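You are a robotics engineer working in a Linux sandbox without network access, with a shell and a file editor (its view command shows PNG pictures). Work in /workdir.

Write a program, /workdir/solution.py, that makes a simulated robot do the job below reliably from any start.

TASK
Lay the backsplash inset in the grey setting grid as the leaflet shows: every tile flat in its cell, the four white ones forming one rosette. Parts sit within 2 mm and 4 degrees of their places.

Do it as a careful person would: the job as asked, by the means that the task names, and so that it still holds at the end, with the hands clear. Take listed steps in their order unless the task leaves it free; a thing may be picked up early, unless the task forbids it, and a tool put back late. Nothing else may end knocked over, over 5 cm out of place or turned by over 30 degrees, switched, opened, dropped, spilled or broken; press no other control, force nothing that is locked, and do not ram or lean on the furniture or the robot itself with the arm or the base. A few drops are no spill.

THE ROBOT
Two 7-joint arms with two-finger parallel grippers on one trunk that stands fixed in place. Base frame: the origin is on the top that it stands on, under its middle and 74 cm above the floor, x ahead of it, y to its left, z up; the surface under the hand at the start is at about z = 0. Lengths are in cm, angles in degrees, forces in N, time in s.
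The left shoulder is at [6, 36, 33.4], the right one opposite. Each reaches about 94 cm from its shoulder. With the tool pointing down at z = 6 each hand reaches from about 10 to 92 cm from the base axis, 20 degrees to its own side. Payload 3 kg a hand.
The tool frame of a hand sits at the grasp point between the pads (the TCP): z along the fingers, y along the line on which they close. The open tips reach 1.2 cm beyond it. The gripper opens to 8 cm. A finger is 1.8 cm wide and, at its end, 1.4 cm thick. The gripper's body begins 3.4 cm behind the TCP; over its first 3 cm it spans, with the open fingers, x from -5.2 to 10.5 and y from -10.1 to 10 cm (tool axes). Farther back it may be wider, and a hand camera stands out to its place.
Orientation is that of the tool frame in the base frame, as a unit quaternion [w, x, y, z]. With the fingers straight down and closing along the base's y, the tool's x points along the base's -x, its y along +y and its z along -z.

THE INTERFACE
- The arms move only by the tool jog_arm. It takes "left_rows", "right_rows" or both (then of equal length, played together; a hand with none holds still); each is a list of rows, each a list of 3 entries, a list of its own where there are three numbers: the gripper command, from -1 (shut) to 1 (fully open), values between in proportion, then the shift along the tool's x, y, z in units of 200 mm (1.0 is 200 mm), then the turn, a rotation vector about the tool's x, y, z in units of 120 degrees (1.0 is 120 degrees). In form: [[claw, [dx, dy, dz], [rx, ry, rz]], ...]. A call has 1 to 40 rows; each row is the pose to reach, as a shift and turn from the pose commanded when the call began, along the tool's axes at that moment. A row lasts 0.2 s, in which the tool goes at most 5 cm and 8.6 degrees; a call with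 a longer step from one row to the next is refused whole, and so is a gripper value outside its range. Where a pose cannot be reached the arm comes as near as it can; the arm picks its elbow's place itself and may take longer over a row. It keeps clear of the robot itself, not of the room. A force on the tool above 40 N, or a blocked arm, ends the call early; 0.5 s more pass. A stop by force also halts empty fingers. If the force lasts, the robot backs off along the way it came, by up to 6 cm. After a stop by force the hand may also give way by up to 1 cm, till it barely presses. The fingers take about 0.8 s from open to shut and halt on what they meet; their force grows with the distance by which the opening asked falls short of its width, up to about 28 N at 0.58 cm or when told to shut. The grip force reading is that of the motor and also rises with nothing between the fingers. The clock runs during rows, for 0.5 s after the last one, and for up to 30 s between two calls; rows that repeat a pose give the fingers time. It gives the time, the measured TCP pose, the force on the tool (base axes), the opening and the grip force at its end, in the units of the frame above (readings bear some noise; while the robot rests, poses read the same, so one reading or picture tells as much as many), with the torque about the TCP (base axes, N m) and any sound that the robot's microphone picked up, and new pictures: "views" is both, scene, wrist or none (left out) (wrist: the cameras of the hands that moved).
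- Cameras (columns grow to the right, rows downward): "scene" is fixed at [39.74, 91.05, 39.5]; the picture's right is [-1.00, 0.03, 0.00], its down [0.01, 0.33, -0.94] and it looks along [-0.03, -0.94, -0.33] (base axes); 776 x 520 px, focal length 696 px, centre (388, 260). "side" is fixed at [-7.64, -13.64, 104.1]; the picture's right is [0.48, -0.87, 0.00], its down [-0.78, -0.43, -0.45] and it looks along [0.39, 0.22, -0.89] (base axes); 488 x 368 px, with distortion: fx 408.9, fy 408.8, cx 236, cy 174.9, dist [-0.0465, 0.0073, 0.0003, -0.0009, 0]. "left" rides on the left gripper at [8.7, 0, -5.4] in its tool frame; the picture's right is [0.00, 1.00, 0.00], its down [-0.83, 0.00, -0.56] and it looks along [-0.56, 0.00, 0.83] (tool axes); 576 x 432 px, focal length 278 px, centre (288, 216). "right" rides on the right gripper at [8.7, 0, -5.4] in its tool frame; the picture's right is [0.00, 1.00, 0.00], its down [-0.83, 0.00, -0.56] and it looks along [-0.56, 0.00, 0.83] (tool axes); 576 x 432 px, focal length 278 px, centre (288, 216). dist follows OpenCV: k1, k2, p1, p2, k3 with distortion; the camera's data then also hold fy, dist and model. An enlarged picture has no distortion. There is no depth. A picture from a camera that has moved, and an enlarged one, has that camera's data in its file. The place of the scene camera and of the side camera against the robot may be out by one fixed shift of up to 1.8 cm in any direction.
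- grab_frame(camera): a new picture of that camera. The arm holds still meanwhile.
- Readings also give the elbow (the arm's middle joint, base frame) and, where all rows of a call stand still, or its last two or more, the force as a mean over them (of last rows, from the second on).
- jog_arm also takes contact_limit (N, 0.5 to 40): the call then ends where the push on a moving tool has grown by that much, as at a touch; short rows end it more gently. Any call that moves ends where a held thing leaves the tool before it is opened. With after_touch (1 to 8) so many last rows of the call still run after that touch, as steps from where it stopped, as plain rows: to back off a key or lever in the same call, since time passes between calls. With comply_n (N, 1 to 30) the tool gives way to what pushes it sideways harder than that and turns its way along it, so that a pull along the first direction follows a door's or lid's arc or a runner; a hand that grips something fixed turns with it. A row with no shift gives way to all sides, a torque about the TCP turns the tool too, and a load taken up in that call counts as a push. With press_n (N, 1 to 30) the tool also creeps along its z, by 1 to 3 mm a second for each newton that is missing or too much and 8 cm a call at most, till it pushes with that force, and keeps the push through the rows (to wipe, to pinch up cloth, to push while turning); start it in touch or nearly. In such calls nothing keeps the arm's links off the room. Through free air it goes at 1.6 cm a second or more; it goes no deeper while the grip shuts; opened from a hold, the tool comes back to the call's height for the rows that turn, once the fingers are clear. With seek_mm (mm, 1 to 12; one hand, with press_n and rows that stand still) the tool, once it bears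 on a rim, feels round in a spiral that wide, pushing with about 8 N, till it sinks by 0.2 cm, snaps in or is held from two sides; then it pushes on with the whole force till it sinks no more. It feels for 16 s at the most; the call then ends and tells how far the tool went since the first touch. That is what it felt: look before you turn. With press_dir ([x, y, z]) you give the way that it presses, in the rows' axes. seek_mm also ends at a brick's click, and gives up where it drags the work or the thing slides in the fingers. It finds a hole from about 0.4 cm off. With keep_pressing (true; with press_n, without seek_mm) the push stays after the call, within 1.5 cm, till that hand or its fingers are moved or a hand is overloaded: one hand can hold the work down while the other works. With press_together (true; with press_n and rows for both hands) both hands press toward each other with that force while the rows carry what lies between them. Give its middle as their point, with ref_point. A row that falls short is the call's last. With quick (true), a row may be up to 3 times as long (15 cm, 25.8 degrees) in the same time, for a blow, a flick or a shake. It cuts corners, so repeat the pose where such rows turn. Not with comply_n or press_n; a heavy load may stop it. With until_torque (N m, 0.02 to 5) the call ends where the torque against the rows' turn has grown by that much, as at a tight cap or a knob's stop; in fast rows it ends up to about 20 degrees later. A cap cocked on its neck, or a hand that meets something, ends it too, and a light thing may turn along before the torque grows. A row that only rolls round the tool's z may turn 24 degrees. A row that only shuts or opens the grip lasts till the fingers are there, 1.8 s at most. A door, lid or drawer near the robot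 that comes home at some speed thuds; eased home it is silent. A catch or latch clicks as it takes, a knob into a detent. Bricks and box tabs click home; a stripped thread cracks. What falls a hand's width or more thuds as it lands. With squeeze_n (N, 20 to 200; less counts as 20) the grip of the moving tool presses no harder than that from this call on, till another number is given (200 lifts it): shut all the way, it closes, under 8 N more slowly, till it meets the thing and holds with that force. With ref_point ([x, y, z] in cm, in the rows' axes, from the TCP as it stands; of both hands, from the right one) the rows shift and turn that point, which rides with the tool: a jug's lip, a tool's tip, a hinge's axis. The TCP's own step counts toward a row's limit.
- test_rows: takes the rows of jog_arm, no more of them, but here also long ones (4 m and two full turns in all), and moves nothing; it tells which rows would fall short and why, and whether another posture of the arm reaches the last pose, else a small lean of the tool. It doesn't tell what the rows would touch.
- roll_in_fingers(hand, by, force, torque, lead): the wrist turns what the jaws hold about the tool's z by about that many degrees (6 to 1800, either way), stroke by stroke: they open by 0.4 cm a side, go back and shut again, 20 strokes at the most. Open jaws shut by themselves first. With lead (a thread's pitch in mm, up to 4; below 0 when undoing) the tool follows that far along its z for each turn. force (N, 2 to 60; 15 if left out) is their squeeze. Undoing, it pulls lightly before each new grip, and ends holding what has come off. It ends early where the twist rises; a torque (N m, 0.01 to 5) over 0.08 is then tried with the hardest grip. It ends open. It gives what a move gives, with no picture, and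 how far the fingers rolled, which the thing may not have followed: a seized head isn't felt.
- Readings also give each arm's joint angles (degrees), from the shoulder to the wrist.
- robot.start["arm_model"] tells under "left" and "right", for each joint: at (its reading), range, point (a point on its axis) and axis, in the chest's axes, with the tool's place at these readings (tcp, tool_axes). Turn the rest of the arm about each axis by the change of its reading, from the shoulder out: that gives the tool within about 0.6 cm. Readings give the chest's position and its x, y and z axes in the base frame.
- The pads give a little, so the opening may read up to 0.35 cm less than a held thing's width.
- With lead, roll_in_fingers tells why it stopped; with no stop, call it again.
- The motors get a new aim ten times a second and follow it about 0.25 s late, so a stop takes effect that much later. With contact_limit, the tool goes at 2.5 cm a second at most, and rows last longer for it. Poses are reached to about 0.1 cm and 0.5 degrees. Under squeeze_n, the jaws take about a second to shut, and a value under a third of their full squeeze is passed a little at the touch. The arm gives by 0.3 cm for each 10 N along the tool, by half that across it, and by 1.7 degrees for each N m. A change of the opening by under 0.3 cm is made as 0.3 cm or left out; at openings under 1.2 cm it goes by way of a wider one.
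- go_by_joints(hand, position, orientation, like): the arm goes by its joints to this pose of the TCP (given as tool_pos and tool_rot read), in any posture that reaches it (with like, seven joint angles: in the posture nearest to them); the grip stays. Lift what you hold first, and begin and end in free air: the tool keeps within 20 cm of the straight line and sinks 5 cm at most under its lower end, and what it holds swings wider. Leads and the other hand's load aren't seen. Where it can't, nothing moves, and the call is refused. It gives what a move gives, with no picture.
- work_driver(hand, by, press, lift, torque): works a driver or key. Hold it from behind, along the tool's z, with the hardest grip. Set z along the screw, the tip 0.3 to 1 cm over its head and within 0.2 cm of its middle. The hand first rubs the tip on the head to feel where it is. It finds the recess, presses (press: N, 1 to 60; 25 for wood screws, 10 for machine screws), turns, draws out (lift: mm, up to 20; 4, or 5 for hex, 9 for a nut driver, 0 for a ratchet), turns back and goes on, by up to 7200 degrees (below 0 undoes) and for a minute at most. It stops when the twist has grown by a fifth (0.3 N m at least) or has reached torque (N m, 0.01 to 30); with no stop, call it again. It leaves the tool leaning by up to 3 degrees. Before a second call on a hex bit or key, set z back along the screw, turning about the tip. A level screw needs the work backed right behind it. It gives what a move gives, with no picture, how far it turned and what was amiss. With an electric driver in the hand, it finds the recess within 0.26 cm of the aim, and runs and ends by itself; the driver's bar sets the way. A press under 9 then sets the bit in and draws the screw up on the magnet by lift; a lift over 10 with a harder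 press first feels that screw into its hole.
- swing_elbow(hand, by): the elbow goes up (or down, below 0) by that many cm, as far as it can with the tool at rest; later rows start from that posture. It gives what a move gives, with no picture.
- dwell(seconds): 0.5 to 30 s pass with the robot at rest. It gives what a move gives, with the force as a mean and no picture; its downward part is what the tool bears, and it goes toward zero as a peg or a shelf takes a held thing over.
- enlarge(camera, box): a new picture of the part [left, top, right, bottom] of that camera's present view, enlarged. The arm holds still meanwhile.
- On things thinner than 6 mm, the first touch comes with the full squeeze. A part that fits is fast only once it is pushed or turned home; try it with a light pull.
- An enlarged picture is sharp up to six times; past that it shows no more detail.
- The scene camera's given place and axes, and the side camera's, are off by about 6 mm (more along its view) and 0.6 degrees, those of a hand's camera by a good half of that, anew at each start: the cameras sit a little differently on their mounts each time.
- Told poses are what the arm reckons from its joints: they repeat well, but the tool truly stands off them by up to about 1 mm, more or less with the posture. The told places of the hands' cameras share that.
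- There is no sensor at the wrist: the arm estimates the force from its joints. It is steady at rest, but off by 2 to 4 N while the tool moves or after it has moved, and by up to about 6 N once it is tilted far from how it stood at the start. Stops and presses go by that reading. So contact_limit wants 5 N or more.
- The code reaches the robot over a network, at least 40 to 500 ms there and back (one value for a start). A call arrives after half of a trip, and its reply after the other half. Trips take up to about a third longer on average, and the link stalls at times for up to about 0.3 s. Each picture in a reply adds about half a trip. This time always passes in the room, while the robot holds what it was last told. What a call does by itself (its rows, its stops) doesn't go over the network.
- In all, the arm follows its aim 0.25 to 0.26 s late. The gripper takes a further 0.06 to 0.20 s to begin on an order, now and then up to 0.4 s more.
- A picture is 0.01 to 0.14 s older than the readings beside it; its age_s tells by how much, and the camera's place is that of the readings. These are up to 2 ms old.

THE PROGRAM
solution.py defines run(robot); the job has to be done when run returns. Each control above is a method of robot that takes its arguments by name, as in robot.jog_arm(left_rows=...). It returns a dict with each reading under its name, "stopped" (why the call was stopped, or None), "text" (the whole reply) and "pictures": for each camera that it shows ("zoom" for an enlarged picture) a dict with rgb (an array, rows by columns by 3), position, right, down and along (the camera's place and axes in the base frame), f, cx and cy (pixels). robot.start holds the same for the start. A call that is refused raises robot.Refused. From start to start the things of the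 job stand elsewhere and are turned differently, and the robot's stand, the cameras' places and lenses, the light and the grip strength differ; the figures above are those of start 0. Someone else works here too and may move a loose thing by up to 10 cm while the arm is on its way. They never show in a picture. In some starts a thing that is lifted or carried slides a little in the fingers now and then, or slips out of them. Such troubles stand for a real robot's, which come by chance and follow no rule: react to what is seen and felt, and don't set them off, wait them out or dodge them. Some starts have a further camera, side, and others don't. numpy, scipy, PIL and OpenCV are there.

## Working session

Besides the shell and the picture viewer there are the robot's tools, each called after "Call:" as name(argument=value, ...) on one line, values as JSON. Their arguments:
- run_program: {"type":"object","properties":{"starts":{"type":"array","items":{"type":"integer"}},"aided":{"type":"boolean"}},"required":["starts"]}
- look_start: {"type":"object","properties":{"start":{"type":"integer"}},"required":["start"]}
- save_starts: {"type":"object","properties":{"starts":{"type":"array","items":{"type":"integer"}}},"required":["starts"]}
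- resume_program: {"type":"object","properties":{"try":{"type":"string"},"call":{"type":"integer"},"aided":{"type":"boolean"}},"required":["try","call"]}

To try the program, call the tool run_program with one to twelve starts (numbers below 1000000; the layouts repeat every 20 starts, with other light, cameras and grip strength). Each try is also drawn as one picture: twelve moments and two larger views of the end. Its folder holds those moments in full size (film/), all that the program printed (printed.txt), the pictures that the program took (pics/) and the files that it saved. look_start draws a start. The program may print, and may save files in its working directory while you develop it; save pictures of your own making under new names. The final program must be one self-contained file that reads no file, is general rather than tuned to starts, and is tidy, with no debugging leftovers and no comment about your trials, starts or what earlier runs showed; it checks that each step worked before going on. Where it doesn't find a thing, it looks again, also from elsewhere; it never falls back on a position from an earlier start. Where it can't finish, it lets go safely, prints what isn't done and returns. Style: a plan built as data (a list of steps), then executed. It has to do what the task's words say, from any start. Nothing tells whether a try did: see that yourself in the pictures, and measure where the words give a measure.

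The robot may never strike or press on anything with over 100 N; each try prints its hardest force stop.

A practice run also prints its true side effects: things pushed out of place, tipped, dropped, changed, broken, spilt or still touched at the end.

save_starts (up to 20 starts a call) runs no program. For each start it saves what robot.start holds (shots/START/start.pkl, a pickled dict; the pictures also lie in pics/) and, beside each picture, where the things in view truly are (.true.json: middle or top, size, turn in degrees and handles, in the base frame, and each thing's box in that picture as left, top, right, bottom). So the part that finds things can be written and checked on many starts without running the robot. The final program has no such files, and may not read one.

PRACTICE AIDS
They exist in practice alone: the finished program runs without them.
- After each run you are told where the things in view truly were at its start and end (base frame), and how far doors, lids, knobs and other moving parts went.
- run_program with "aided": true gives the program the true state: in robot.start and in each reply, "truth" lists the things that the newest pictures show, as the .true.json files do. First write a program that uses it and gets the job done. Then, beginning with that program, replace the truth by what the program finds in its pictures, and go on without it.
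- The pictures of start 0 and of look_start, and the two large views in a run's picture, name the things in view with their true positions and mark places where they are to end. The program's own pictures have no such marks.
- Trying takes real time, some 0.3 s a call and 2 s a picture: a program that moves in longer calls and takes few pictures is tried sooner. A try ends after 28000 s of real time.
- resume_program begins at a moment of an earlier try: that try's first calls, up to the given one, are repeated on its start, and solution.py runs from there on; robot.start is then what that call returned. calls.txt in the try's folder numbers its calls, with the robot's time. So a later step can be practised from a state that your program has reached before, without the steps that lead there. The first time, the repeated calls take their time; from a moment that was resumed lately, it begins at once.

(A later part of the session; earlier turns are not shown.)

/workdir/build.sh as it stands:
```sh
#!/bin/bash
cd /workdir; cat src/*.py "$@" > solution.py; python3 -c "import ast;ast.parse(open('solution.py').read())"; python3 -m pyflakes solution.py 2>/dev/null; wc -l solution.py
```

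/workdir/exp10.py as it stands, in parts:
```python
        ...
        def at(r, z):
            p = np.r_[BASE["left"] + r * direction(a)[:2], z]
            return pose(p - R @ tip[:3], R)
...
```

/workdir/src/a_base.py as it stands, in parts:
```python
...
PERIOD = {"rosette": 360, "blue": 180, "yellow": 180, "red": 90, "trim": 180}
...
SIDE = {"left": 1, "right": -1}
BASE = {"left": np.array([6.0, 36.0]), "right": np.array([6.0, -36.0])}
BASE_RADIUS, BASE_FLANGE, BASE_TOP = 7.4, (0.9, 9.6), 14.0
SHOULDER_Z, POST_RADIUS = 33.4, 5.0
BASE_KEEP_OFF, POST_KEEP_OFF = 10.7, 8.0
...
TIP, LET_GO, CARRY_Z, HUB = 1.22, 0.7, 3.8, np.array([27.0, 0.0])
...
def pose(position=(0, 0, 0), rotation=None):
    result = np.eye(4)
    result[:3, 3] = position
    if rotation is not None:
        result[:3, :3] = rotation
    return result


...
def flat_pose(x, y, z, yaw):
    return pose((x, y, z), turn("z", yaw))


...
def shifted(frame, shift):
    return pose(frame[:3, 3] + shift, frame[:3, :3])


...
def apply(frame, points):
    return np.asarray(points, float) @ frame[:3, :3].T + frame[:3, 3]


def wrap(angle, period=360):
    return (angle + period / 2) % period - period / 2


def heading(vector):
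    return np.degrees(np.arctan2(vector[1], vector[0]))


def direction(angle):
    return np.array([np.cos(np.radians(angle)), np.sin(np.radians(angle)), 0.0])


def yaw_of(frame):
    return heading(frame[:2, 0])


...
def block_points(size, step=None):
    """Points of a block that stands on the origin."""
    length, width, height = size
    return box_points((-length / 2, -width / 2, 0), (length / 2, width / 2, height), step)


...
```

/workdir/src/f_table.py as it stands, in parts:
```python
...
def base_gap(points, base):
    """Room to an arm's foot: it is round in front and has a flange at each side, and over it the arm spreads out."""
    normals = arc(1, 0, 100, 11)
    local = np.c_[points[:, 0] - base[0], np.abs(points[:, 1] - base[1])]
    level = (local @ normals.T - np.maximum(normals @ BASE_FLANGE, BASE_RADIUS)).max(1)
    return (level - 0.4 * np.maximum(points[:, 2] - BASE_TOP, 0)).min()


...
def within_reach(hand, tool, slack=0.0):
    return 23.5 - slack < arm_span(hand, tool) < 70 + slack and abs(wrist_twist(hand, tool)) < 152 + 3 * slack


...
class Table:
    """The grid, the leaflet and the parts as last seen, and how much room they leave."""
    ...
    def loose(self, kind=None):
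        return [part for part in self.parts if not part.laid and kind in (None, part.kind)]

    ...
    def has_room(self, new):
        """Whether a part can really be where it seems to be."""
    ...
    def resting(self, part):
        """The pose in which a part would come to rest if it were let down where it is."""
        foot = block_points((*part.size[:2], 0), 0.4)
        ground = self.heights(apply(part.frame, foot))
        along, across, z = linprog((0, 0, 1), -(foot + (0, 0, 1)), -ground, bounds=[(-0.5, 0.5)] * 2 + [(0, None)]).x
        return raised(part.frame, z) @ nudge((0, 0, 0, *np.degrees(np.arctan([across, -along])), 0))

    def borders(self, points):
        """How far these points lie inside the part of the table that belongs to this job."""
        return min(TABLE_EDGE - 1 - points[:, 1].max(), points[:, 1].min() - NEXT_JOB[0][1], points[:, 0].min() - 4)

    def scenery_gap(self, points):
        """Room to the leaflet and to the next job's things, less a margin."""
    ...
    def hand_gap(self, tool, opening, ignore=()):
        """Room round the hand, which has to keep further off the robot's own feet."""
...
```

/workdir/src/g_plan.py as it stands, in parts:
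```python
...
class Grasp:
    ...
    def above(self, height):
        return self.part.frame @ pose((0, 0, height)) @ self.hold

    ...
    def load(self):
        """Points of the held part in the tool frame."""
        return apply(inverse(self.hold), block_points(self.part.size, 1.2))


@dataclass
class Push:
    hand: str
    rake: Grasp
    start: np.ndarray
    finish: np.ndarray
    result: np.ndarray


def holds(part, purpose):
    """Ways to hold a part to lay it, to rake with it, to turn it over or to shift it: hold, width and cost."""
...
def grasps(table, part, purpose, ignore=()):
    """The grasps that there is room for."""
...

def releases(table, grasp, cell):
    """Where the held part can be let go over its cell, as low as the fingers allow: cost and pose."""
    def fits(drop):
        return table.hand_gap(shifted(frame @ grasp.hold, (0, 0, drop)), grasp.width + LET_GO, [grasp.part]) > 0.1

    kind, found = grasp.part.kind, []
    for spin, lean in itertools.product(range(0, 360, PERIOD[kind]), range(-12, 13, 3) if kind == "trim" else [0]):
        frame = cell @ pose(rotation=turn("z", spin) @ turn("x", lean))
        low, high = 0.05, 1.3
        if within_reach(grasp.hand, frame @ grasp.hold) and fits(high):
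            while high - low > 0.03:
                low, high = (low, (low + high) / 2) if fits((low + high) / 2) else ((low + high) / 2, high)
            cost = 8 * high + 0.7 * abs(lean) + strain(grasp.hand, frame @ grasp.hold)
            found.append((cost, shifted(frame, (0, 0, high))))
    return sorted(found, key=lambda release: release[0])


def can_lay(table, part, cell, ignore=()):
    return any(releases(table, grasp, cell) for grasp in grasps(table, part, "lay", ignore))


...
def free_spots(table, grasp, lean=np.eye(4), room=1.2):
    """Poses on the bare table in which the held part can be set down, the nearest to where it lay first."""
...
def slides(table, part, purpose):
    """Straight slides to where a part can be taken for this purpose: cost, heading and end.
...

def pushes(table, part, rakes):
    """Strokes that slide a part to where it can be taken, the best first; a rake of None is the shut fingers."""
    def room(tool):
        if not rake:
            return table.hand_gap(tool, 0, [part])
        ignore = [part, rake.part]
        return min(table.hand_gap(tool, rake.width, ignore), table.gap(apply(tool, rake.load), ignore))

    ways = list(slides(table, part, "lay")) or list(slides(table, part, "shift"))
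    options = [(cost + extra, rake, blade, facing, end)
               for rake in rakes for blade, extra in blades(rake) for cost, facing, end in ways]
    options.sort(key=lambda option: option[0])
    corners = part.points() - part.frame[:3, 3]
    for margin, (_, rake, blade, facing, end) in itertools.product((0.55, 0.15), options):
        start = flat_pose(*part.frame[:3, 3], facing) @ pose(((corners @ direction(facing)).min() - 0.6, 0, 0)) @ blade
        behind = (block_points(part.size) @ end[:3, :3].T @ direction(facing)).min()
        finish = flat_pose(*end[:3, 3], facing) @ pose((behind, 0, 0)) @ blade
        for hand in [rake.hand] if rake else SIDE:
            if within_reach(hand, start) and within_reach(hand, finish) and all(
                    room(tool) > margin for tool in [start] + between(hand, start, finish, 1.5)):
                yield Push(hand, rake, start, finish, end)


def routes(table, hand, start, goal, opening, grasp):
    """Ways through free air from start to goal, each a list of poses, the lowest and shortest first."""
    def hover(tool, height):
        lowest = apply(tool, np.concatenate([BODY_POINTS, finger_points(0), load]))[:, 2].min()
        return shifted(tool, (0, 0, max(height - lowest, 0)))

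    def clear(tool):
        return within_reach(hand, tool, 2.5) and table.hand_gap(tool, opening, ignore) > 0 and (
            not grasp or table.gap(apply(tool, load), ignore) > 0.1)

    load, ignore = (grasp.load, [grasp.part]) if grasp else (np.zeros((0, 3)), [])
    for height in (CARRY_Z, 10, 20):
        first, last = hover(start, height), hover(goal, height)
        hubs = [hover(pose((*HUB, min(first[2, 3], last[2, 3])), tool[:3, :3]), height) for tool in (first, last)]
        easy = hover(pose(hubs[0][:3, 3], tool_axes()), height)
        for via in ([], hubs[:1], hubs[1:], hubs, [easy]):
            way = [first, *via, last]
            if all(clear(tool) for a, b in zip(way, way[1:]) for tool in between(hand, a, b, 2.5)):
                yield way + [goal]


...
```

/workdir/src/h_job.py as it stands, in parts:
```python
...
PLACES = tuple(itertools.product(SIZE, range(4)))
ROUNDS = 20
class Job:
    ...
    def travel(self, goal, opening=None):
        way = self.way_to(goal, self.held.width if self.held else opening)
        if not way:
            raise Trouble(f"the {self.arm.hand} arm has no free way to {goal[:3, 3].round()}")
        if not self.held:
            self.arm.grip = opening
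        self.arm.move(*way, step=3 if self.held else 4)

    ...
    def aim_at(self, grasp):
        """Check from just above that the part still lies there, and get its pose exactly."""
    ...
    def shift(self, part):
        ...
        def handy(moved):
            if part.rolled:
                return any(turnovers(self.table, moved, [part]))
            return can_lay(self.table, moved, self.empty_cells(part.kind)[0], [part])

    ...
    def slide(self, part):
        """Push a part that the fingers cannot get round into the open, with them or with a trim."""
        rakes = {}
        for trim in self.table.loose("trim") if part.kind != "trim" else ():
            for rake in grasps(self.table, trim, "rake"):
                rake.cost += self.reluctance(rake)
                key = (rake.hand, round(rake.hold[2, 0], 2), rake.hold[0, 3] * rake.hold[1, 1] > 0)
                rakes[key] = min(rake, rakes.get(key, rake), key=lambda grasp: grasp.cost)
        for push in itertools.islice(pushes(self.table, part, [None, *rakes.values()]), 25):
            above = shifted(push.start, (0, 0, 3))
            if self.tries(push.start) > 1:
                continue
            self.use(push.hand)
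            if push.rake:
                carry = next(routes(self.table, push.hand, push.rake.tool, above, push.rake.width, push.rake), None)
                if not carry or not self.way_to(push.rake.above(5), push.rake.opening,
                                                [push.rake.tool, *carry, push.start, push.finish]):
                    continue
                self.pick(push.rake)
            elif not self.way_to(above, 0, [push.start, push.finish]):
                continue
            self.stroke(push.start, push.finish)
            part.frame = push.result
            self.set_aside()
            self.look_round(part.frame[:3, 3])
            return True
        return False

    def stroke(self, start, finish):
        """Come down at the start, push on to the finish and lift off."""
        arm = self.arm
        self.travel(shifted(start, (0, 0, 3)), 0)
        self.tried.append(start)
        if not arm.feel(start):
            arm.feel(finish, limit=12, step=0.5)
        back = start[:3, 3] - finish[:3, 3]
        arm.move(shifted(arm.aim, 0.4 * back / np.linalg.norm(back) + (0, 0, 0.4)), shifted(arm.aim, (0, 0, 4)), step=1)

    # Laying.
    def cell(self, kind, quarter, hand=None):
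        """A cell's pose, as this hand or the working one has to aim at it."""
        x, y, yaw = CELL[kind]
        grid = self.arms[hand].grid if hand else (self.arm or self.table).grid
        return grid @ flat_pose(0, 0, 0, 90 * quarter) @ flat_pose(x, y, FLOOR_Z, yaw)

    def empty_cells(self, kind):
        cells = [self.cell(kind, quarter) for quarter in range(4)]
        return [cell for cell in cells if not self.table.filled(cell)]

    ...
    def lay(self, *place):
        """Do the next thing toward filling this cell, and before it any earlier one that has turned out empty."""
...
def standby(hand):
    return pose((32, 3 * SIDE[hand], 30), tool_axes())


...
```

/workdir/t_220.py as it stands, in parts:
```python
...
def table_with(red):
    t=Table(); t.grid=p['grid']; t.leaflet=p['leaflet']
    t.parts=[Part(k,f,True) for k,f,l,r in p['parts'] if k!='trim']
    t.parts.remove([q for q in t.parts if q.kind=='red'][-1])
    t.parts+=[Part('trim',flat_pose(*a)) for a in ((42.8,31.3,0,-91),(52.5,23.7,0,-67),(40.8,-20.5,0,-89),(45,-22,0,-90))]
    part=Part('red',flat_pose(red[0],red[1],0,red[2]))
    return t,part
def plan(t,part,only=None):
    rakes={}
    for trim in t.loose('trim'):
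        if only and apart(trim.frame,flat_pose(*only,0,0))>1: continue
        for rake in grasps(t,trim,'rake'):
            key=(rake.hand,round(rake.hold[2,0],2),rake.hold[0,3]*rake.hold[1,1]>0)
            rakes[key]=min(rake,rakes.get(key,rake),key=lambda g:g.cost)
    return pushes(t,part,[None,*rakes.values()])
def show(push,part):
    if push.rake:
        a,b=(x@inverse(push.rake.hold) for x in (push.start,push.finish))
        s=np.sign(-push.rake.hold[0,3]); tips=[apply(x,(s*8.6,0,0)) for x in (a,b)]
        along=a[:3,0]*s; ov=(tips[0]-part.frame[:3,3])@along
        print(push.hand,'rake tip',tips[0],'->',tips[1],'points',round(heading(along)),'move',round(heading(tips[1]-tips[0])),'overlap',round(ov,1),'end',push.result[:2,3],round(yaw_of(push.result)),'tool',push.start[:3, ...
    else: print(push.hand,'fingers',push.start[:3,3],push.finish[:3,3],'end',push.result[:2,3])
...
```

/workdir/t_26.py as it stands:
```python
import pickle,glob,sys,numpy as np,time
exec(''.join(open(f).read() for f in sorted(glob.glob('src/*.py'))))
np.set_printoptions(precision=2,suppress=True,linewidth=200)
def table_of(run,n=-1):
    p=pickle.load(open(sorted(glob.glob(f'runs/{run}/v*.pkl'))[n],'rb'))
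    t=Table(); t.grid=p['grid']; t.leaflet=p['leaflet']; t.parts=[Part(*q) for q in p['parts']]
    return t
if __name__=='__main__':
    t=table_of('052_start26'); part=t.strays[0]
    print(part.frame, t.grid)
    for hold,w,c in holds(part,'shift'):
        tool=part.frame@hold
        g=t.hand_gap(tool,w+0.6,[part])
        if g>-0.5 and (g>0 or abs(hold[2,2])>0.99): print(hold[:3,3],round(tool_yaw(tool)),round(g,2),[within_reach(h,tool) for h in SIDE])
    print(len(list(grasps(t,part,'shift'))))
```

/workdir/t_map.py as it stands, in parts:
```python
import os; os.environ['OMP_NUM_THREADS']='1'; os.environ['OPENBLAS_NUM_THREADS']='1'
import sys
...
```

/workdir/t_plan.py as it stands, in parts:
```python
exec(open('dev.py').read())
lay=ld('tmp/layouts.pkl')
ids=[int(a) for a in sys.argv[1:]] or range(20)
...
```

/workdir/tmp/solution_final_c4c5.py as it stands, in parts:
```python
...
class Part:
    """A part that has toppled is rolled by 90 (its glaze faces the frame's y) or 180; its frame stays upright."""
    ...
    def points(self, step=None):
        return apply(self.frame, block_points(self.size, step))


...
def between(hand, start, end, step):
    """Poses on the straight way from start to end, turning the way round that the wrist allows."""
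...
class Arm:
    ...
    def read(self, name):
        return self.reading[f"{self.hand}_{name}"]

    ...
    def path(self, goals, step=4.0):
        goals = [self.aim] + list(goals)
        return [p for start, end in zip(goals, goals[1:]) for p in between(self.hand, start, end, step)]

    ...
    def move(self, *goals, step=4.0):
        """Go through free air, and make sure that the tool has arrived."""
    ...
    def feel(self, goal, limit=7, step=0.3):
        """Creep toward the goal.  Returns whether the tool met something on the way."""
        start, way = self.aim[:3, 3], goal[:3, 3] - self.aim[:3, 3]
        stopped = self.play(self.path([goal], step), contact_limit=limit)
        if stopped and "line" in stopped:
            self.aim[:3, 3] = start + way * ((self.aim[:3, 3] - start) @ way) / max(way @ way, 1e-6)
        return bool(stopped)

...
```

```bash
cd /workdir && python3 - <<'E'
import re
def sub(f,a,b):
    s=open(f).read(); assert s.count(a)==1,(f,a,s.count(a)); open(f,'w').write(s.replace(a,b))
sub('src/a_base.py','BASE_RADIUS, BASE_FLANGE, BASE_TOP = 7.4, (0.9, 9.6), 14.0\n','BASE_RADIUS, BASE_FLANGE, BULGE_RADIUS, BULGE_Z = 7.4, (0.9, 9.6), 10.0, 3.6\n')
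sub('src/f_table.py','''has a flange at each side, and over it the arm spreads out."""''','''has a flange at each side, and it bulges higher up."""''')
sub('src/f_table.py','''    return (level - 0.4 * np.maximum(points[:, 2] - BASE_TOP, 0)).min()
''','''    bulge = np.maximum(np.linalg.norm(local, axis=1) - BULGE_RADIUS, BULGE_Z - points[:, 2])
    return min(level.min(), bulge.min())
''')
sub('src/g_plan.py','''class Push:
    hand: str
    rake: Grasp
    start: np.ndarray
    finish: np.ndarray
    result: np.ndarray
''','''class Push:
    """A stroke of the tool that leaves a part at the result; the tool comes down and goes up at aside from it."""
    hand: str
    rake: Grasp
    start: np.ndarray
    finish: np.ndarray
    aside: np.ndarray
    result: np.ndarray
''')
sub('src/g_plan.py','def releases(table, grasp, cell):','def releases(table, grasp, cell, ignore=()):')
sub('src/g_plan.py','''        return table.hand_gap(shifted(frame @ grasp.hold, (0, 0, drop)), grasp.width + LET_GO, [grasp.part]) > 0.1
''','''        tool = shifted(frame @ grasp.hold, (0, 0, drop))
        return table.hand_gap(tool, grasp.width + LET_GO, (grasp.part, *ignore)) > 0.1
''')
sub('src/g_plan.py','any(releases(table, grasp, cell) for','any(releases(table, grasp, cell, ignore) for')
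s=open('src/g_plan.py').read()
a=s.index('def pushes('); b=s.index('def routes(')
s=s[:a]+'''def strokes(table, part, rakes, purpose):
    """Level strokes that slide a part to where it can be taken, the best first: rake, start, finish and result."""
    ways = list(slides(table, part, purpose))
    options = [(cost + extra, rake, blade, facing, end)
               for rake in rakes for blade, extra in blades(rake) for cost, facing, end in ways]
    for _, rake, blade, facing, end in sorted(options, key=lambda option: option[0]):
        first, last = (flat_pose(*frame[:3, 3], facing) @ pose((
            (block_points(part.size) @ frame[:3, :3].T @ direction(facing)).min() - gap, 0, 0)) @ blade
            for frame, gap in ((part.frame, 0.6), (end, 0)))
        yield rake, first, last, end


def pushes(table, part, rakes):
    """The strokes that there is room for; a rake of None is the shut fingers.  A rake may have to go in tip first."""
    def clear(tools):
        ignore = [part, rake.part] if rake else [part]
        return all(within_reach(hand, tool) for tool in tools) and all(
            table.hand_gap(tool, rake.width if rake else 0, ignore) > margin
            and (not rake or table.gap(apply(tool, rake.load), ignore) > margin) for tool in tools)

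    for purpose in ("lay", "shift"):
        for margin, (rake, start, finish, end) in itertools.product((0.55, 0.15), strokes(table, part, rakes, purpose)):
            outward = -direction(heading(start[:3, :3] @ rake.load.mean(0))) if rake else np.zeros(3)
            for hand in [rake.hand] if rake else SIDE:
                if clear([start, finish]) and clear(between(hand, start, finish, 1.5)):
                    asides = (aside for aside in np.outer((0, 1.5, 3), outward) if clear(
                        [shifted(tool, aside + (0, 0, z)) for tool in (start, finish) for z in (4, 0)]))
                    yield from (Push(hand, rake, start, finish, aside, end) for aside in itertools.islice(asides, 1))


'''+s[b:]
open('src/g_plan.py','w').write(s)
sub('src/h_job.py','self.empty_cells(part.kind)[0], [part])','self.empty_cells(part.kind)[0], [part, *self.table.strays])')
sub('src/h_job.py','''            above = shifted(push.start, (0, 0, 3))
''','''            above = shifted(push.start, push.aside + (0, 0, 3))
''')
sub('src/h_job.py','self.stroke(push.start, push.finish)','self.stroke(push.start, push.finish, push.aside)')
sub('src/h_job.py','''    def stroke(self, start, finish):
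        """Come down at the start, push on to the finish and lift off."""
        arm = self.arm
        self.travel(shifted(start, (0, 0, 3)), 0)
        self.tried.append(start)
        if not arm.feel(start):
            arm.feel(finish, limit=12, step=0.5)
        back = start[:3, 3] - finish[:3, 3]
        arm.move(shifted(arm.aim, 0.4 * back / np.linalg.norm(back) + (0, 0, 0.4)), shifted(arm.aim, (0, 0, 4)), step=1)
''','''    def stroke(self, start, finish, aside=np.zeros(3)):
        """Come down beside the start, go in to it, push on to the finish, and come out and up in the same way."""
        arm = self.arm
        self.tried.append(start)
        self.travel(shifted(start, aside + (0, 0, 3)), 0)
        if not arm.feel(shifted(start, aside)) and not (aside.any() and arm.feel(start)):
            arm.feel(finish, limit=12, step=0.5)
        free = shifted(arm.aim, 0.4 * direction(heading((start - finish)[:3, 3])) + (0, 0, 0.4))
        arm.move(free, shifted(free, aside), shifted(free, aside + (0, 0, 3.6)), step=1)
''')
E
sed -i "s/'tool',push.start\[:3,3\],push.finish\[:3,3\])/'tool',push.start[:3,3],'aside',push.aside)/" t_220.py
cat > tmp/t.py <<'E'
exec(open('t_220.py').read().split("if __name__")[0])
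for kind,red in (('red',(17.1,38.7,-94)),('red',(17.55,37.53,-123)),('red',(14.2,29.3,45)),('red',(10,26.5,-172)),('red',(9.4,24.8,0)),('red',(10.5,24.6,30)),('rosette',(17.2,31.4,20)),('rosette',(17.6,30.5,60))):
    t,part=table_with(red); part=Part(kind,part.frame); print(kind,red,'has_room',t.has_room(part),'gap',round(t.gap(part.points(1.2)),1),'grasps',len(list(grasps(t,part,'shift'))))
    t.parts.append(part); t0=time.time()
    for q in itertools.islice(plan(t,part),2): show(q,part)
    print('  ',round(time.time()-t0,1))
exec(open('t_26.py').read().split("if __name__")[0])
t=table_of('052_start17')
for part in t.loose():
    for q in itertools.islice(pushes(t,part,[None]),3): show(q,part)
    print('--')
E
python3 tmp/t.py
```

```text
red (17.1, 38.7, -94) has_room True gap 2.5 grasps 0
right rake tip [13.68 41.08  0.4 ] -> [15.32 22.38  0.4 ] points -175 move -85 overlap 3.2 end [18.67 20.77] -85 tool [26.92 41.93  2.81] aside [ 3.    0.17 -0.  ]
right rake tip [13.47 40.86  0.4 ] -> [16.57 23.27  0.4 ] points -170 move -80 overlap 3.1 end [20.05 21.96] -80 tool [26.39 42.81  3.73] aside [ 2.97  0.43 -0.  ]
   2.4
red (17.55, 37.53, -123) has_room True gap 2.5 grasps 0
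left rake tip [14.07 38.26  0.25] -> [21.07 29.91  0.25] points -140 move -50 overlap 2.2 end [23.98 29.87] -140 tool [24.68 47.17  2.94] aside [ 2.3   1.93 -0.  ]
right rake tip [13.88 39.92  0.4 ] -> [16.85 23.09  0.4 ] points -170 move -80 overlap 3.2 end [20.33 21.77] -80 tool [27.   41.92  2.81] aside [ 2.97  0.43 -0.  ]
   2.8
red (14.2, 29.3, 45) has_room True gap 1.9 grasps 0
right rake tip [11.19 28.9   0.25] -> [22.49 36.81  0.25] points 125 move 35 overlap 1.4 end [24.85 36.76] 35 tool [18.68 18.21  3.62] aside [ 1.72 -2.46 -0.  ]
right rake tip [11.31 28.7   0.25] -> [22.57 38.15  0.25] points 130 move 40 overlap 1.4 end [24.92 38.3 ] 40 tool [19.7  18.7   3.62] aside [ 1.93 -2.3  -0.  ]
   4.0
red (10, 26.5, -172) has_room True gap 0.3 grasps 0
right rake tip [ 7.1  25.57  0.25] -> [22.67 36.47  0.25] points 125 move 35 overlap 0.9 end [24.74 36.82] -145 tool [14.59 14.87  3.62] aside [ 0.86 -1.23 -0.  ]
right rake tip [ 7.16 25.29  0.25] -> [22.52 38.18  0.25] points 130 move 40 overlap 0.9 end [24.55 38.71] -140 tool [15.55 15.29  3.62] aside [ 0.96 -1.15 -0.  ]
   5.0
red (9.4, 24.8, 0) has_room True gap 1.1 grasps 0
right rake tip [ 6.16 24.24  0.25] -> [23.42 36.33  0.25] points 125 move 35 overlap 1.4 end [25.78 36.27] 35 tool [13.65 13.55  3.62] aside [ 0. -0. -0.]
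right rake tip [ 6.45 23.83  0.25] -> [23.71 35.92  0.25] points 125 move 35 overlap 0.9 end [25.78 36.27] 35 tool [13.94 13.14  3.62] aside [ 0. -0. -0.]
   5.1
red (10.5, 24.6, 30) has_room True gap 2.3 grasps 1
right rake tip [10.49 27.88  0.25] -> [ 6.65 19.66  0.25] points 155 move -115 overlap 1.4 end [ 7.12 17.35] 65 tool [22.32 22.37  3.62] aside [ 2.72 -1.27 -0.  ]
right rake tip [ 7.23 25.26  0.25] -> [23.34 34.56  0.25] points 120 move 30 overlap 2.1 end [26.09 33.6 ] 30 tool [13.76 13.95  3.62] aside [ 0.75 -1.3  -0.  ]
   4.1
rosette (17.2, 31.4, 20) has_room True gap 1.3 grasps 1
right rake tip [14.32 35.04  0.25] -> [16.23 24.22  0.25] points -170 move -80 overlap 2.2 end [18.94 21.55] 10 tool [27.38 37.34  2.7 ] aside [ 2.95  0.52 -0.  ]
right rake tip [14.4  36.15  0.25] -> [13.15 21.82  0.25] points 175 move -95 overlap 3.2 end [16.07 18.45] -5 tool [27.61 35.    2.7 ] aside [ 2.99 -0.26 -0.  ]
   3.3
rosette (17.6, 30.5, 60) has_room True gap 2.6 grasps 6
right rake tip [14.4  35.08  0.25] -> [14.4  22.6   0.25] points 180 move -90 overlap 3.2 end [17.6 19.5] 90 tool [27.66 35.08  2.7 ] aside [ 3. -0. -0.]
right rake tip [14.8  35.25  0.25] -> [13.64 21.91  0.25] points 175 move -95 overlap 3.2 end [16.55 18.55] 85 tool [28.01 34.1   2.7 ] aside [ 2.99 -0.26 -0.  ]
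   3.3
left fingers [42.13 -9.64  1.52] [ 42.62 -15.25   1.52] end [ 43.45 -24.73]
right fingers [42.13 -9.64  1.52] [ 42.62 -15.25   1.52] end [ 43.45 -24.73]
right fingers [42.11 -9.36  1.72] [ 42.6  -14.96   1.72] end [ 43.45 -24.73]
--
left fingers [ 39.59 -10.44   1.52] [ 39.91 -14.05   1.52] end [ 40.78 -24.06]
right fingers [ 39.59 -10.44   1.52] [ 39.91 -14.05   1.52] end [ 40.78 -24.06]
left fingers [ 39.59 -10.44   1.52] [ 39.91 -14.05   1.52] end [ 40.78 -24.06]
--
```

```bash
cd /workdir && cat > t_dead.py <<'E'
import os; os.environ['OMP_NUM_THREADS']='1'; os.environ['OPENBLAS_NUM_THREADS']='1'
from types import SimpleNamespace as NS
exec(open('t_26.py').read().split("if __name__")[0])
def check_hold(*a): pass
class Sim(Job):
    def __init__(self, table):
        self.table=table; self.held=None; self.tried=[]; self.acts=[]
        self.arms={h:NS(hand=h,aim=standby(h),grid=table.grid,reaches=lambda g:True,look=lambda:None,drag=lambda *a,**k:self.acts.append('drag')) for h in SIDE}
        self.arm=self.arms['right']
    def use(self,hand): self.arm=self.arms[hand]; self.arm.aim=standby(hand)
    def pick(self,grasp,measure=False): self.tried.append(grasp.tool); self.held=grasp; self.arm.aim=grasp.above(2); self.acts.append('pick '+grasp.part.kind)
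    def carry(self,frame): pass
    def put(self,frame): self.held.part.frame=frame; self.held=None; self.arm.aim=standby(self.arm.hand)
    def stroke(self,start,finish,aside=0): self.tried.append(start); self.acts.append('stroke'); self.arm.aim=shifted(finish,aside+np.array((0,0,4)))
    def touch(self,part): return 1
    def confirm(self,part,cell): part.frame,part.laid=cell,True; self.acts.append('laid')
    def look_round(self,p): self.acts.append('look')
    def take_stock(self): self.acts.append('stock')
def layouts():
    out={}
    for d in sorted(glob.glob('runs/*_start*')):
        fs=sorted(glob.glob(d+'/v*aim_at.pkl'))
        if fs:
            p=pickle.load(open(fs[0],'rb'))
            if len(p['parts'])==20 and not any(q[2] for q in p['parts']): out[int(d.split('start')[1])%20]=(p['grid'],p['leaflet'],[q[:2] for q in p['parts']])
    return out
def scenario(L,seed):
    rng=np.random.default_rng(seed); key=sorted(L)[rng.integers(len(L))]; grid,leaf,parts=L[key]
    t=Table(); t.grid,t.leaflet=grid,leaf; t.parts=[Part(k,f) for k,f in parts]; rng.shuffle(t.parts); job=Sim(t)
    k=rng.integers(20)
    for place in PLACES[:k]:
        q=t.loose(place[0])[0]; q.frame=job.cell(*place); q.laid=True
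    q=t.loose(PLACES[k][0])[0]; cell=job.cell(*PLACES[k]); t.parts.remove(q)
    for _ in range(50):
        s=np.clip(rng.uniform(-0.15,1.15),0,1); xy=(q.frame[:2,3]*(1-s)+cell[:2,3]*s)+rng.normal(0,2.5,2)
        yaw=yaw_of(q.frame)+s*wrap(yaw_of(cell)-yaw_of(q.frame),PERIOD[q.kind])+rng.normal(0,15)
        n=q.at(flat_pose(*xy,0,yaw)); n.frame=t.resting(n); pts=n.points(1.2)
        if t.borders(pts)>0 and t.scenery_gap(pts)>-0.4 and min(base_gap(pts,b) for b in BASE.values())>0 and n.frame[2,2]>0.9: break
    t.parts.append(n)
    return key,k,job,n
def play(job,k):
    last=max(i for i,p in enumerate(PLACES) if p[0]==PLACES[k][0])
    for i in range(k,last+1):
        for r in range(ROUNDS):
            n=len(job.acts)
            try:
                if job.lay(*PLACES[i]): break
            except Trouble as e: return 'trouble '+str(e)
            if job.acts[n:] in (['look'],['stock']): return 'dead'
        else: return 'rounds'
    return 'ok'
if __name__=='__main__':
    if not os.path.exists('tmp/layouts.pkl'): pickle.dump(layouts(),open('tmp/layouts.pkl','wb'))
    L=pickle.load(open('tmp/layouts.pkl','rb')); t00=time.time(); seed=int(sys.argv[1]); n=0
    while time.time()-t00<float(sys.argv[2]):
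        key,k,job,part=scenario(L,seed); f0=part.frame.copy(); t0=time.time(); r=play(job,k); n+=1
        if r!='ok' or time.time()-t0>25: print(seed,'layout',key,PLACES[k],f0[:3,3].round(1),round(yaw_of(f0)),'tilt',round(np.degrees(np.arccos(min(f0[2,2],1)))),r,job.acts[-5:],round(time.time()-t0),flush=True)
        seed+=1
    print('n',n,'layouts',len(L))
E
python3 t_dead.py 0 1; (python3 t_dead.py 1000 500 > tmp/dead1.txt 2>&1 &) ; python3 t_dead.py 2000 500 > tmp/dead2.txt 2>&1; sleep 20; cat tmp/dead1.txt tmp/dead2.txt
```

```text
n 4 layouts 20
1007 layout 1 ('trim', 0) [46.8 -1.9  1. ] 105 tilt 22 dead ['look'] 0
1068 layout 1 ('trim', 0) [44.   9.4  1.9] 84 tilt 25 dead ['look'] 0
1369 layout 10 ('trim', 0) [45.7  9.8  1.2] 83 tilt 0 dead ['look'] 0
1403 layout 18 ('trim', 0) [45.9  9.5  1.2] 82 tilt 0 dead ['look'] 0
1508 layout 6 ('trim', 0) [42.6 15.1  2.2] 85 tilt 21 dead ['look'] 0
1658 layout 19 ('trim', 0) [46.3 -9.3  1. ] 98 tilt 13 dead ['look'] 0
n 725 layouts 20
2319 layout 2 ('trim', 0) [45.8 10.   1.3] 71 tilt 19 dead ['look'] 0
2376 layout 13 ('trim', 0) [44.7 13.2  1.6] 77 tilt 20 dead ['look'] 0
2431 layout 8 ('trim', 1) [32.5 15.2  1.2] 6 tilt 0 dead ['look'] 0
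2488 layout 5 ('trim', 0) [44.7 16.1  1.4] 98 tilt 9 dead ['look'] 0
2518 layout 13 ('trim', 0) [44.8 12.6  1.6] 112 tilt 25 dead ['look'] 0
n 724 layouts 20
```

```bash
cd /workdir && cat > tmp/t.py <<'E'
exec(open('t_dead.py').read().split("if __name__=='__main__':\n    if not os")[0])
L=pickle.load(open('tmp/layouts.pkl','rb'))
for seed in (1007,1068,1369,1403,1508,1658,2319,2376,2431,2488,2518):
    key,k,job,part=scenario(L,seed); t=job.table
    G=sorted(grasps(t,part,'shift'),key=lambda g:g.cost)
    best=max(t.hand_gap(part.frame@h,w+0.6,[part]) for h,w,c in holds(part,'shift'))
    s=''
    for g in G[:3]:
        sp=list(itertools.islice(free_spots(t,g),3)); s+=f' spots {len(sp)} route {[bool(next(routes(t,g.hand,g.tool,x@g.hold,g.width,g),None)) for x in sp]} to {bool(next(routes(t,g.hand,standby(g.hand),g.above(5),g.opening,None),None))}'
    print(seed,len(G),round(best,2),'leaf',t.leaflet[:2,3],'sc',round(t.scenery_gap(part.points(1.2)),1),s)
E
python3 tmp/t.py
```

```text
1007 0 -2.3 leaf [51.3  3.8] sc 1.1 
1068 0 -1.52 leaf [51.3  3.8] sc 5.2 
1369 0 -0.52 leaf [51.1  4. ] sc 3.4 
1403 0 -0.95 leaf [50.9   5.62] sc 3.3 
1508 0 0.12 leaf [51.3  2.4] sc 6.7 
1658 0 -1.13 leaf [51.5  2.4] sc 2.5 
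2319 0 -1.07 leaf [49.3  -6.62] sc 0.2 
2376 0 -0.56 leaf [50.9  3.8] sc 3.1 
2431 0 0.01 leaf [50.1  5.6] sc 8.0 
2488 0 0.33 leaf [50.5  5.6] sc 3.6 
2518 0 0.0 leaf [50.9  3.8] sc 2.0 
```

```bash
cd /workdir
cp -r src tmp/src_v6 && ./build.sh hooks.py && awk 'length>120' src/*.py
```

```text
1864 solution.py
```

Call:
run_program(starts=[17,14,11,22,26,220])

```text
start 17: the program ran to its end; ended at 1033 s after 582 calls; force stops 0; side effects: none; picture: runs/055_start17/film.png
truly, at the start (base frame, cm): rosette tile middle [17.3, 13.6, 0.5], turned -2.0 degrees; blue border tile middle [17.6, -5.8, 0.5], turned 18.0 degrees; yellow border tile middle [14.2, -15.9, 0.5], turned 11.0 degrees; red corner tile middle [17.6, 37.6, 0.5], turned -123.0 degrees; green pencil trim middle [43.9, 28.8, 0.8], turned -90.0 degrees; rosette tile middle [21.6, 27.0, 0.5], turned -109.0 degrees; blue border tile middle [25.1, -15.5, 0.5], turned 14.0 degrees; yellow border tile middle [15.4, -27.5, 0.5], turned -35.0 degrees; red corner tile middle [28.2, 32.3, 0.5], turned -59.0 degrees; green pencil trim middle [52.2, 31.4, 0.8], turned -98.0 degrees; rosette tile middle [32.8, 20.7, 0.5], turned 179.0 degrees; blue border tile middle [33.2, -17.7, 0.5], turned 2.0 degrees; yellow border tile middle [33.3, -12.5, 0.5], turned -16.0 degrees; red corner tile middle [26.9, 38.6, 0.5], turned -85.0 degrees; green pencil trim middle [40.5, -19.8, 0.8], turned -84.0 degrees; rosette tile middle [36.4, 30.6, 0.5], turned -71.0 degrees
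truly, at the end (base frame, cm): rosette tile middle [36.8, 6.4, 2.0], turned 90.0 degrees; blue border tile middle [36.8, 10.3, 2.0], turned 0.0 degrees; yellow border tile middle [40.7, 6.3, 2.0], turned 90.0 degrees; red corner tile middle [40.7, -2.7, 2.0], turned -90.0 degrees; green pencil trim middle [25.4, 2.9, 2.3], turned -90.0 degrees; rosette tile middle [36.8, 1.2, 2.0], turned 0.0 degrees; blue border tile middle [27.7, 6.3, 2.0], turned -90.0 degrees; yellow border tile middle [36.8, -2.7, 2.0], turned -1.0 degrees; red corner tile middle [27.7, 10.3, 2.0], turned -90.0 degrees; green pencil trim middle [35.1, -5.0, 2.3], turned -180.0 degrees; rosette tile middle [31.7, 6.4, 2.0], turned 180.0 degrees; blue border tile middle [40.7, 1.2, 2.0], turned 90.0 degrees; yellow border tile middle [31.7, 10.3, 2.0], turned 0.0 degrees; red corner tile middle [27.6, -2.7, 2.0], turned 180.0 degrees; green pencil trim middle [33.3, 12.6, 2.3], turned 0.0 degrees; rosette tile middle [31.7, 1.2, 2.0], turned -90.0 degrees
While trying to lay trim 1: the trim part does not lie flat in its cell.
The inset is laid.

start 14: the program ran to its end; ended at 1030 s after 560 calls; force stops 0; side effects: none; picture: runs/055_start14/film.png
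truly, at the start (base frame, cm): rosette tile middle [17.4, 22.0, 0.5], turned 22.0 degrees; blue border tile middle [15.9, 0.5, 0.5], turned 4.0 degrees; yellow border tile middle [16.7, -8.2, 0.5], turned -26.0 degrees; red corner tile middle [25.6, 30.2, 0.5], turned -86.0 degrees; green pencil trim middle [42.5, 28.8, 0.8], turned -94.0 degrees; rosette tile middle [17.3, 31.3, 0.5], turned -87.0 degrees; blue border tile middle [25.4, -21.2, 0.5], turned 7.0 degrees; yellow border tile middle [16.6, -24.2, 0.5], turned 34.0 degrees; red corner tile middle [37.5, 29.9, 0.5], turned -109.0 degrees; green pencil trim middle [48.4, 29.6, 0.8], turned -90.0 degrees; rosette tile middle [25.0, 22.2, 0.5], turned 166.0 degrees; blue border tile middle [35.2, -17.5, 0.5], turned -17.0 degrees; yellow border tile middle [32.0, -12.7, 0.5], turned -2.0 degrees; red corner tile middle [31.2, 29.6, 0.5], turned -101.0 degrees; green pencil trim middle [41.4, -19.5, 0.8], turned -97.0 degrees; rosette tile middle [32.1, 22.3, 0.5], turned -94.0 degrees
truly, at the end (base frame, cm): rosette tile middle [31.7, 1.3, 2.0], turned -90.0 degrees; blue border tile middle [31.6, -2.8, 2.0], turned 0.0 degrees; yellow border tile middle [27.7, 1.2, 2.0], turned 90.0 degrees; red corner tile middle [40.7, -2.7, 2.0], turned -178.0 degrees; green pencil trim middle [25.4, 3.0, 2.3], turned -90.0 degrees; rosette tile middle [36.8, 1.2, 2.0], turned 0.0 degrees; blue border tile middle [36.8, 10.3, 2.0], turned 0.0 degrees; yellow border tile middle [36.8, -2.8, 2.0], turned 0.0 degrees; red corner tile middle [27.6, -2.7, 2.0], turned -90.0 degrees; green pencil trim middle [35.1, -5.0, 2.3], turned 180.0 degrees; rosette tile middle [36.8, 6.4, 2.0], turned 90.0 degrees; blue border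 tile middle [40.8, 1.2, 2.0], turned 90.0 degrees; yellow border tile middle [31.7, 10.3, 2.0], turned 0.0 degrees; red corner tile middle [27.7, 10.3, 2.0], turned -89.0 degrees; green pencil trim middle [43.0, 4.7, 2.3], turned -90.0 degrees; rosette tile middle [31.6, 6.4, 2.0], turned 180.0 degrees
The inset is laid.

start 11: the program ran to its end; ended at 827 s after 570 calls; force stops 0; side effects: none; picture: runs/055_start11/film.png
truly, at the start (base frame, cm): rosette tile middle [19.8, 17.9, 0.5], turned 31.0 degrees; blue border tile middle [17.4, -10.6, 0.5], turned -20.0 degrees; yellow border tile middle [24.8, -18.6, 0.5], turned -8.0 degrees; red corner tile middle [10.5, 24.5, 0.5], turned -112.0 degrees; green pencil trim middle [43.8, 27.1, 0.8], turned -88.0 degrees; rosette tile middle [16.7, 29.1, 0.5], turned -108.0 degrees; blue border tile middle [12.6, -17.0, 0.5], turned 29.0 degrees; yellow border tile middle [22.5, -27.9, 0.5], turned 10.0 degrees; red corner tile middle [31.7, 31.0, 0.5], turned -90.0 degrees; green pencil trim middle [47.2, 26.4, 0.8], turned -90.0 degrees; rosette tile middle [31.8, 21.5, 0.5], turned -158.0 degrees; blue border tile middle [32.5, -18.8, 0.5], turned 2.0 degrees; yellow border tile middle [29.9, -11.0, 0.5], turned 3.0 degrees; red corner tile middle [40.8, 39.0, 0.5], turned -94.0 degrees; green pencil trim middle [38.6, -22.3, 0.8], turned -96.0 degrees; rosette tile middle [24.0, 30.6, 0.5], turned -95.0 degrees
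truly, at the end (base frame, cm): rosette tile middle [36.8, 6.4, 2.0], turned 90.0 degrees; blue border tile middle [36.8, 10.3, 2.0], turned -1.0 degrees; yellow border tile middle [31.6, 10.3, 2.0], turned 0.0 degrees; red corner tile middle [40.7, -2.7, 2.0], turned -90.0 degrees; green pencil trim middle [35.1, -5.0, 2.3], turned 0.0 degrees; rosette tile middle [36.8, 1.2, 2.0], turned 0.0 degrees; blue border tile middle [27.7, 6.4, 2.0], turned -90.0 degrees; yellow border tile middle [40.7, 6.3, 2.0], turned 90.0 degrees; red corner tile middle [27.7, -2.7, 2.0], turned -90.0 degrees; green pencil trim middle [25.4, 2.9, 2.3], turned -90.0 degrees; rosette tile middle [31.7, 6.4, 2.0], turned 180.0 degrees; blue border tile middle [40.7, 1.3, 2.0], turned 90.0 degrees; yellow border tile middle [36.8, -2.7, 2.0], turned 0.0 degrees; red corner tile middle [40.7, 10.3, 2.0], turned -180.0 degrees; green pencil trim middle [33.3, 12.6, 2.3], turned 0.0 degrees; rosette tile middle [31.6, 1.2, 2.0], turned -90.0 degrees
The inset is laid.

start 22: the program ran to its end; ended at 891 s after 569 calls; force stops 0; side effects: none; picture: runs/055_start22/film.png
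truly, at the start (base frame, cm): rosette tile middle [15.9, 10.6, 0.5], turned -27.0 degrees; blue border tile middle [17.9, -7.3, 0.5], turned 8.0 degrees; yellow border tile middle [22.1, -17.7, 0.5], turned -5.0 degrees; red corner tile middle [16.7, 35.8, 0.5], turned -106.0 degrees; green pencil trim middle [42.6, 28.3, 0.8], turned -91.0 degrees; rosette tile middle [22.7, 21.3, 0.5], turned -65.0 degrees; blue border tile middle [14.5, -20.1, 0.5], turned 35.0 degrees; yellow border tile middle [20.1, -31.6, 0.5], turned -36.0 degrees; red corner tile middle [23.8, 32.5, 0.5], turned -67.0 degrees; green pencil trim middle [54.7, 27.4, 0.8], turned -112.0 degrees; rosette tile middle [31.9, 21.6, 0.5], turned 173.0 degrees; blue border tile middle [33.6, -18.9, 0.5], turned 10.0 degrees; yellow border tile middle [31.8, -13.0, 0.5], turned 20.0 degrees; red corner tile middle [28.3, 32.0, 0.5], turned -80.0 degrees; green pencil trim middle [40.4, -20.2, 0.8], turned -84.0 degrees; rosette tile middle [35.5, 30.6, 0.5], turned -97.0 degrees
truly, at the end (base frame, cm): rosette tile middle [36.8, 1.2, 2.0], turned 0.0 degrees; blue border tile middle [27.6, 6.4, 2.0], turned -90.0 degrees; yellow border tile middle [27.7, 1.2, 2.0], turned 89.0 degrees; red corner tile middle [40.7, -2.8, 2.0], turned -90.0 degrees; green pencil trim middle [33.3, 12.6, 2.3], turned 0.0 degrees; rosette tile middle [31.6, 6.3, 2.0], turned 180.0 degrees; blue border tile middle [31.6, -2.8, 2.0], turned 0.0 degrees; yellow border tile middle [36.7, -2.7, 2.0], turned 0.0 degrees; red corner tile middle [27.7, -2.7, 2.0], turned 180.0 degrees; green pencil trim middle [25.5, 2.9, 2.3], turned -90.0 degrees; rosette tile middle [36.7, 6.3, 2.0], turned 90.0 degrees; blue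 border tile middle [40.7, 1.3, 2.0], turned 90.0 degrees; yellow border tile middle [40.8, 6.4, 2.0], turned 90.0 degrees; red corner tile middle [27.7, 10.4, 2.0], turned -90.0 degrees; green pencil trim middle [43.0, 4.7, 2.3], turned -90.0 degrees; rosette tile middle [31.6, 1.2, 2.0], turned -90.0 degrees
While trying to lay red 2: the red part is not where it was seen.
The inset is laid.

start 26: the program ran to its end; ended at 998 s after 673 calls; force stops 0; side effects: none; picture: runs/055_start26/film.png
truly, at the start (base frame, cm): rosette tile middle [16.9, 19.3, 0.5], turned 6.0 degrees; blue border tile middle [19.7, -11.0, 0.5], turned 32.0 degrees; yellow border tile middle [17.1, -19.5, 0.5], turned 8.0 degrees; red corner tile middle [19.8, 37.2, 0.5], turned -97.0 degrees; green pencil trim middle [43.6, 26.3, 0.8], turned -83.0 degrees; rosette tile middle [17.6, 30.5, 0.5], turned -73.0 degrees; blue border tile middle [10.0, -16.8, 0.5], turned -23.0 degrees; yellow border tile middle [18.0, -29.8, 0.5], turned -21.0 degrees; red corner tile middle [28.1, 36.6, 0.5], turned -88.0 degrees; green pencil trim middle [48.5, 25.2, 0.8], turned -90.0 degrees; rosette tile middle [25.8, 22.0, 0.5], turned -164.0 degrees; blue border tile middle [30.6, -17.3, 0.5], turned -14.0 degrees; yellow border tile middle [27.2, -12.5, 0.5], turned -1.0 degrees; red corner tile middle [36.1, 38.3, 0.5], turned -71.0 degrees; green pencil trim middle [39.5, -19.5, 0.8], turned -98.0 degrees; rosette tile middle [31.0, 30.8, 0.5], turned -105.0 degrees
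truly, at the end (base frame, cm): rosette tile middle [31.6, 1.2, 2.0], turned -90.0 degrees; blue border tile middle [31.6, -2.7, 2.0], turned 0.0 degrees; yellow border tile middle [40.7, 6.4, 2.0], turned 90.0 degrees; red corner tile middle [40.7, -2.7, 2.0], turned -180.0 degrees; green pencil trim middle [43.0, 4.7, 2.3], turned -90.0 degrees; rosette tile middle [36.8, 1.3, 2.0], turned 0.0 degrees; blue border tile middle [36.8, 10.4, 2.0], turned 0.0 degrees; yellow border tile middle [36.8, -2.7, 2.0], turned 0.0 degrees; red corner tile middle [27.6, 10.3, 2.0], turned -90.0 degrees; green pencil trim middle [35.1, -5.0, 2.3], turned 0.0 degrees; rosette tile middle [36.8, 6.4, 2.0], turned 90.0 degrees; blue border tile middle [40.7, 1.2, 2.0], turned 90.0 degrees; yellow border tile middle [31.6, 10.3, 2.0], turned 0.0 degrees; red corner tile middle [27.7, -2.7, 2.0], turned 89.0 degrees; green pencil trim middle [33.3, 12.6, 2.3], turned 0.0 degrees; rosette tile middle [31.6, 6.4, 2.0], turned -180.0 degrees
While trying to lay rosette 4: the right arm stopped: stopped in row 1 (right hand): the held thing left the tool; the commanded pose is now the measured one.
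The inset is laid.

start 220: the program ran to its end; ended at 1051 s after 572 calls; force stops 0; side effects: none; picture: runs/055_start220/film.png
truly, at the start (base frame, cm): rosette tile middle [13.4, 12.2, 0.5], turned 34.0 degrees; blue border tile middle [21.7, -12.2, 0.5], turned -1.0 degrees; yellow border tile middle [12.0, -11.2, 0.5], turned 27.0 degrees; red corner tile middle [17.1, 38.7, 0.5], turned -94.0 degrees; green pencil trim middle [42.8, 31.3, 0.8], turned -91.0 degrees; rosette tile middle [10.8, 23.6, 0.5], turned -86.0 degrees; blue border tile middle [24.4, -23.9, 0.5], turned -23.0 degrees; yellow border tile middle [14.8, -26.0, 0.5], turned 19.0 degrees; red corner tile middle [20.8, 23.6, 0.5], turned -77.0 degrees; green pencil trim middle [52.5, 23.7, 0.8], turned -67.0 degrees; rosette tile middle [29.6, 22.3, 0.5], turned 157.0 degrees; blue border tile middle [33.3, -18.1, 0.5], turned -1.0 degrees; yellow border tile middle [29.0, -12.0, 0.5], turned 13.0 degrees; red corner tile middle [38.4, 30.1, 0.5], turned -67.0 degrees; green pencil trim middle [40.8, -20.5, 0.8], turned -89.0 degrees; rosette tile middle [22.7, 30.6, 0.5], turned -106.0 degrees
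truly, at the end (base frame, cm): rosette tile middle [31.6, 6.4, 2.0], turned 179.0 degrees; blue border tile middle [27.7, 6.3, 2.0], turned -90.0 degrees; yellow border tile middle [27.6, 1.2, 2.0], turned 90.0 degrees; red corner tile middle [40.7, -2.7, 2.0], turned -90.0 degrees; green pencil trim middle [33.3, 12.6, 2.3], turned 0.0 degrees; rosette tile middle [36.7, 1.3, 2.0], turned 0.0 degrees; blue border tile middle [31.6, -2.7, 2.0], turned 0.0 degrees; yellow border tile middle [36.8, -2.7, 2.0], turned 0.0 degrees; red corner tile middle [27.6, 10.3, 2.0], turned -90.0 degrees; green pencil trim middle [25.4, 2.9, 2.3], turned -90.0 degrees; rosette tile middle [36.8, 6.4, 2.0], turned 90.0 degrees; blue border tile middle [40.7, 1.3, 2.0], turned 90.0 degrees; yellow border tile middle [40.8, 6.4, 2.0], turned 90.0 degrees; red corner tile middle [27.6, -2.7, 2.0], turned 0.0 degrees; green pencil trim middle [43.0, 4.7, 2.3], turned -90.0 degrees; rosette tile middle [31.6, 1.3, 2.0], turned -90.0 degrees
The inset is laid.
```

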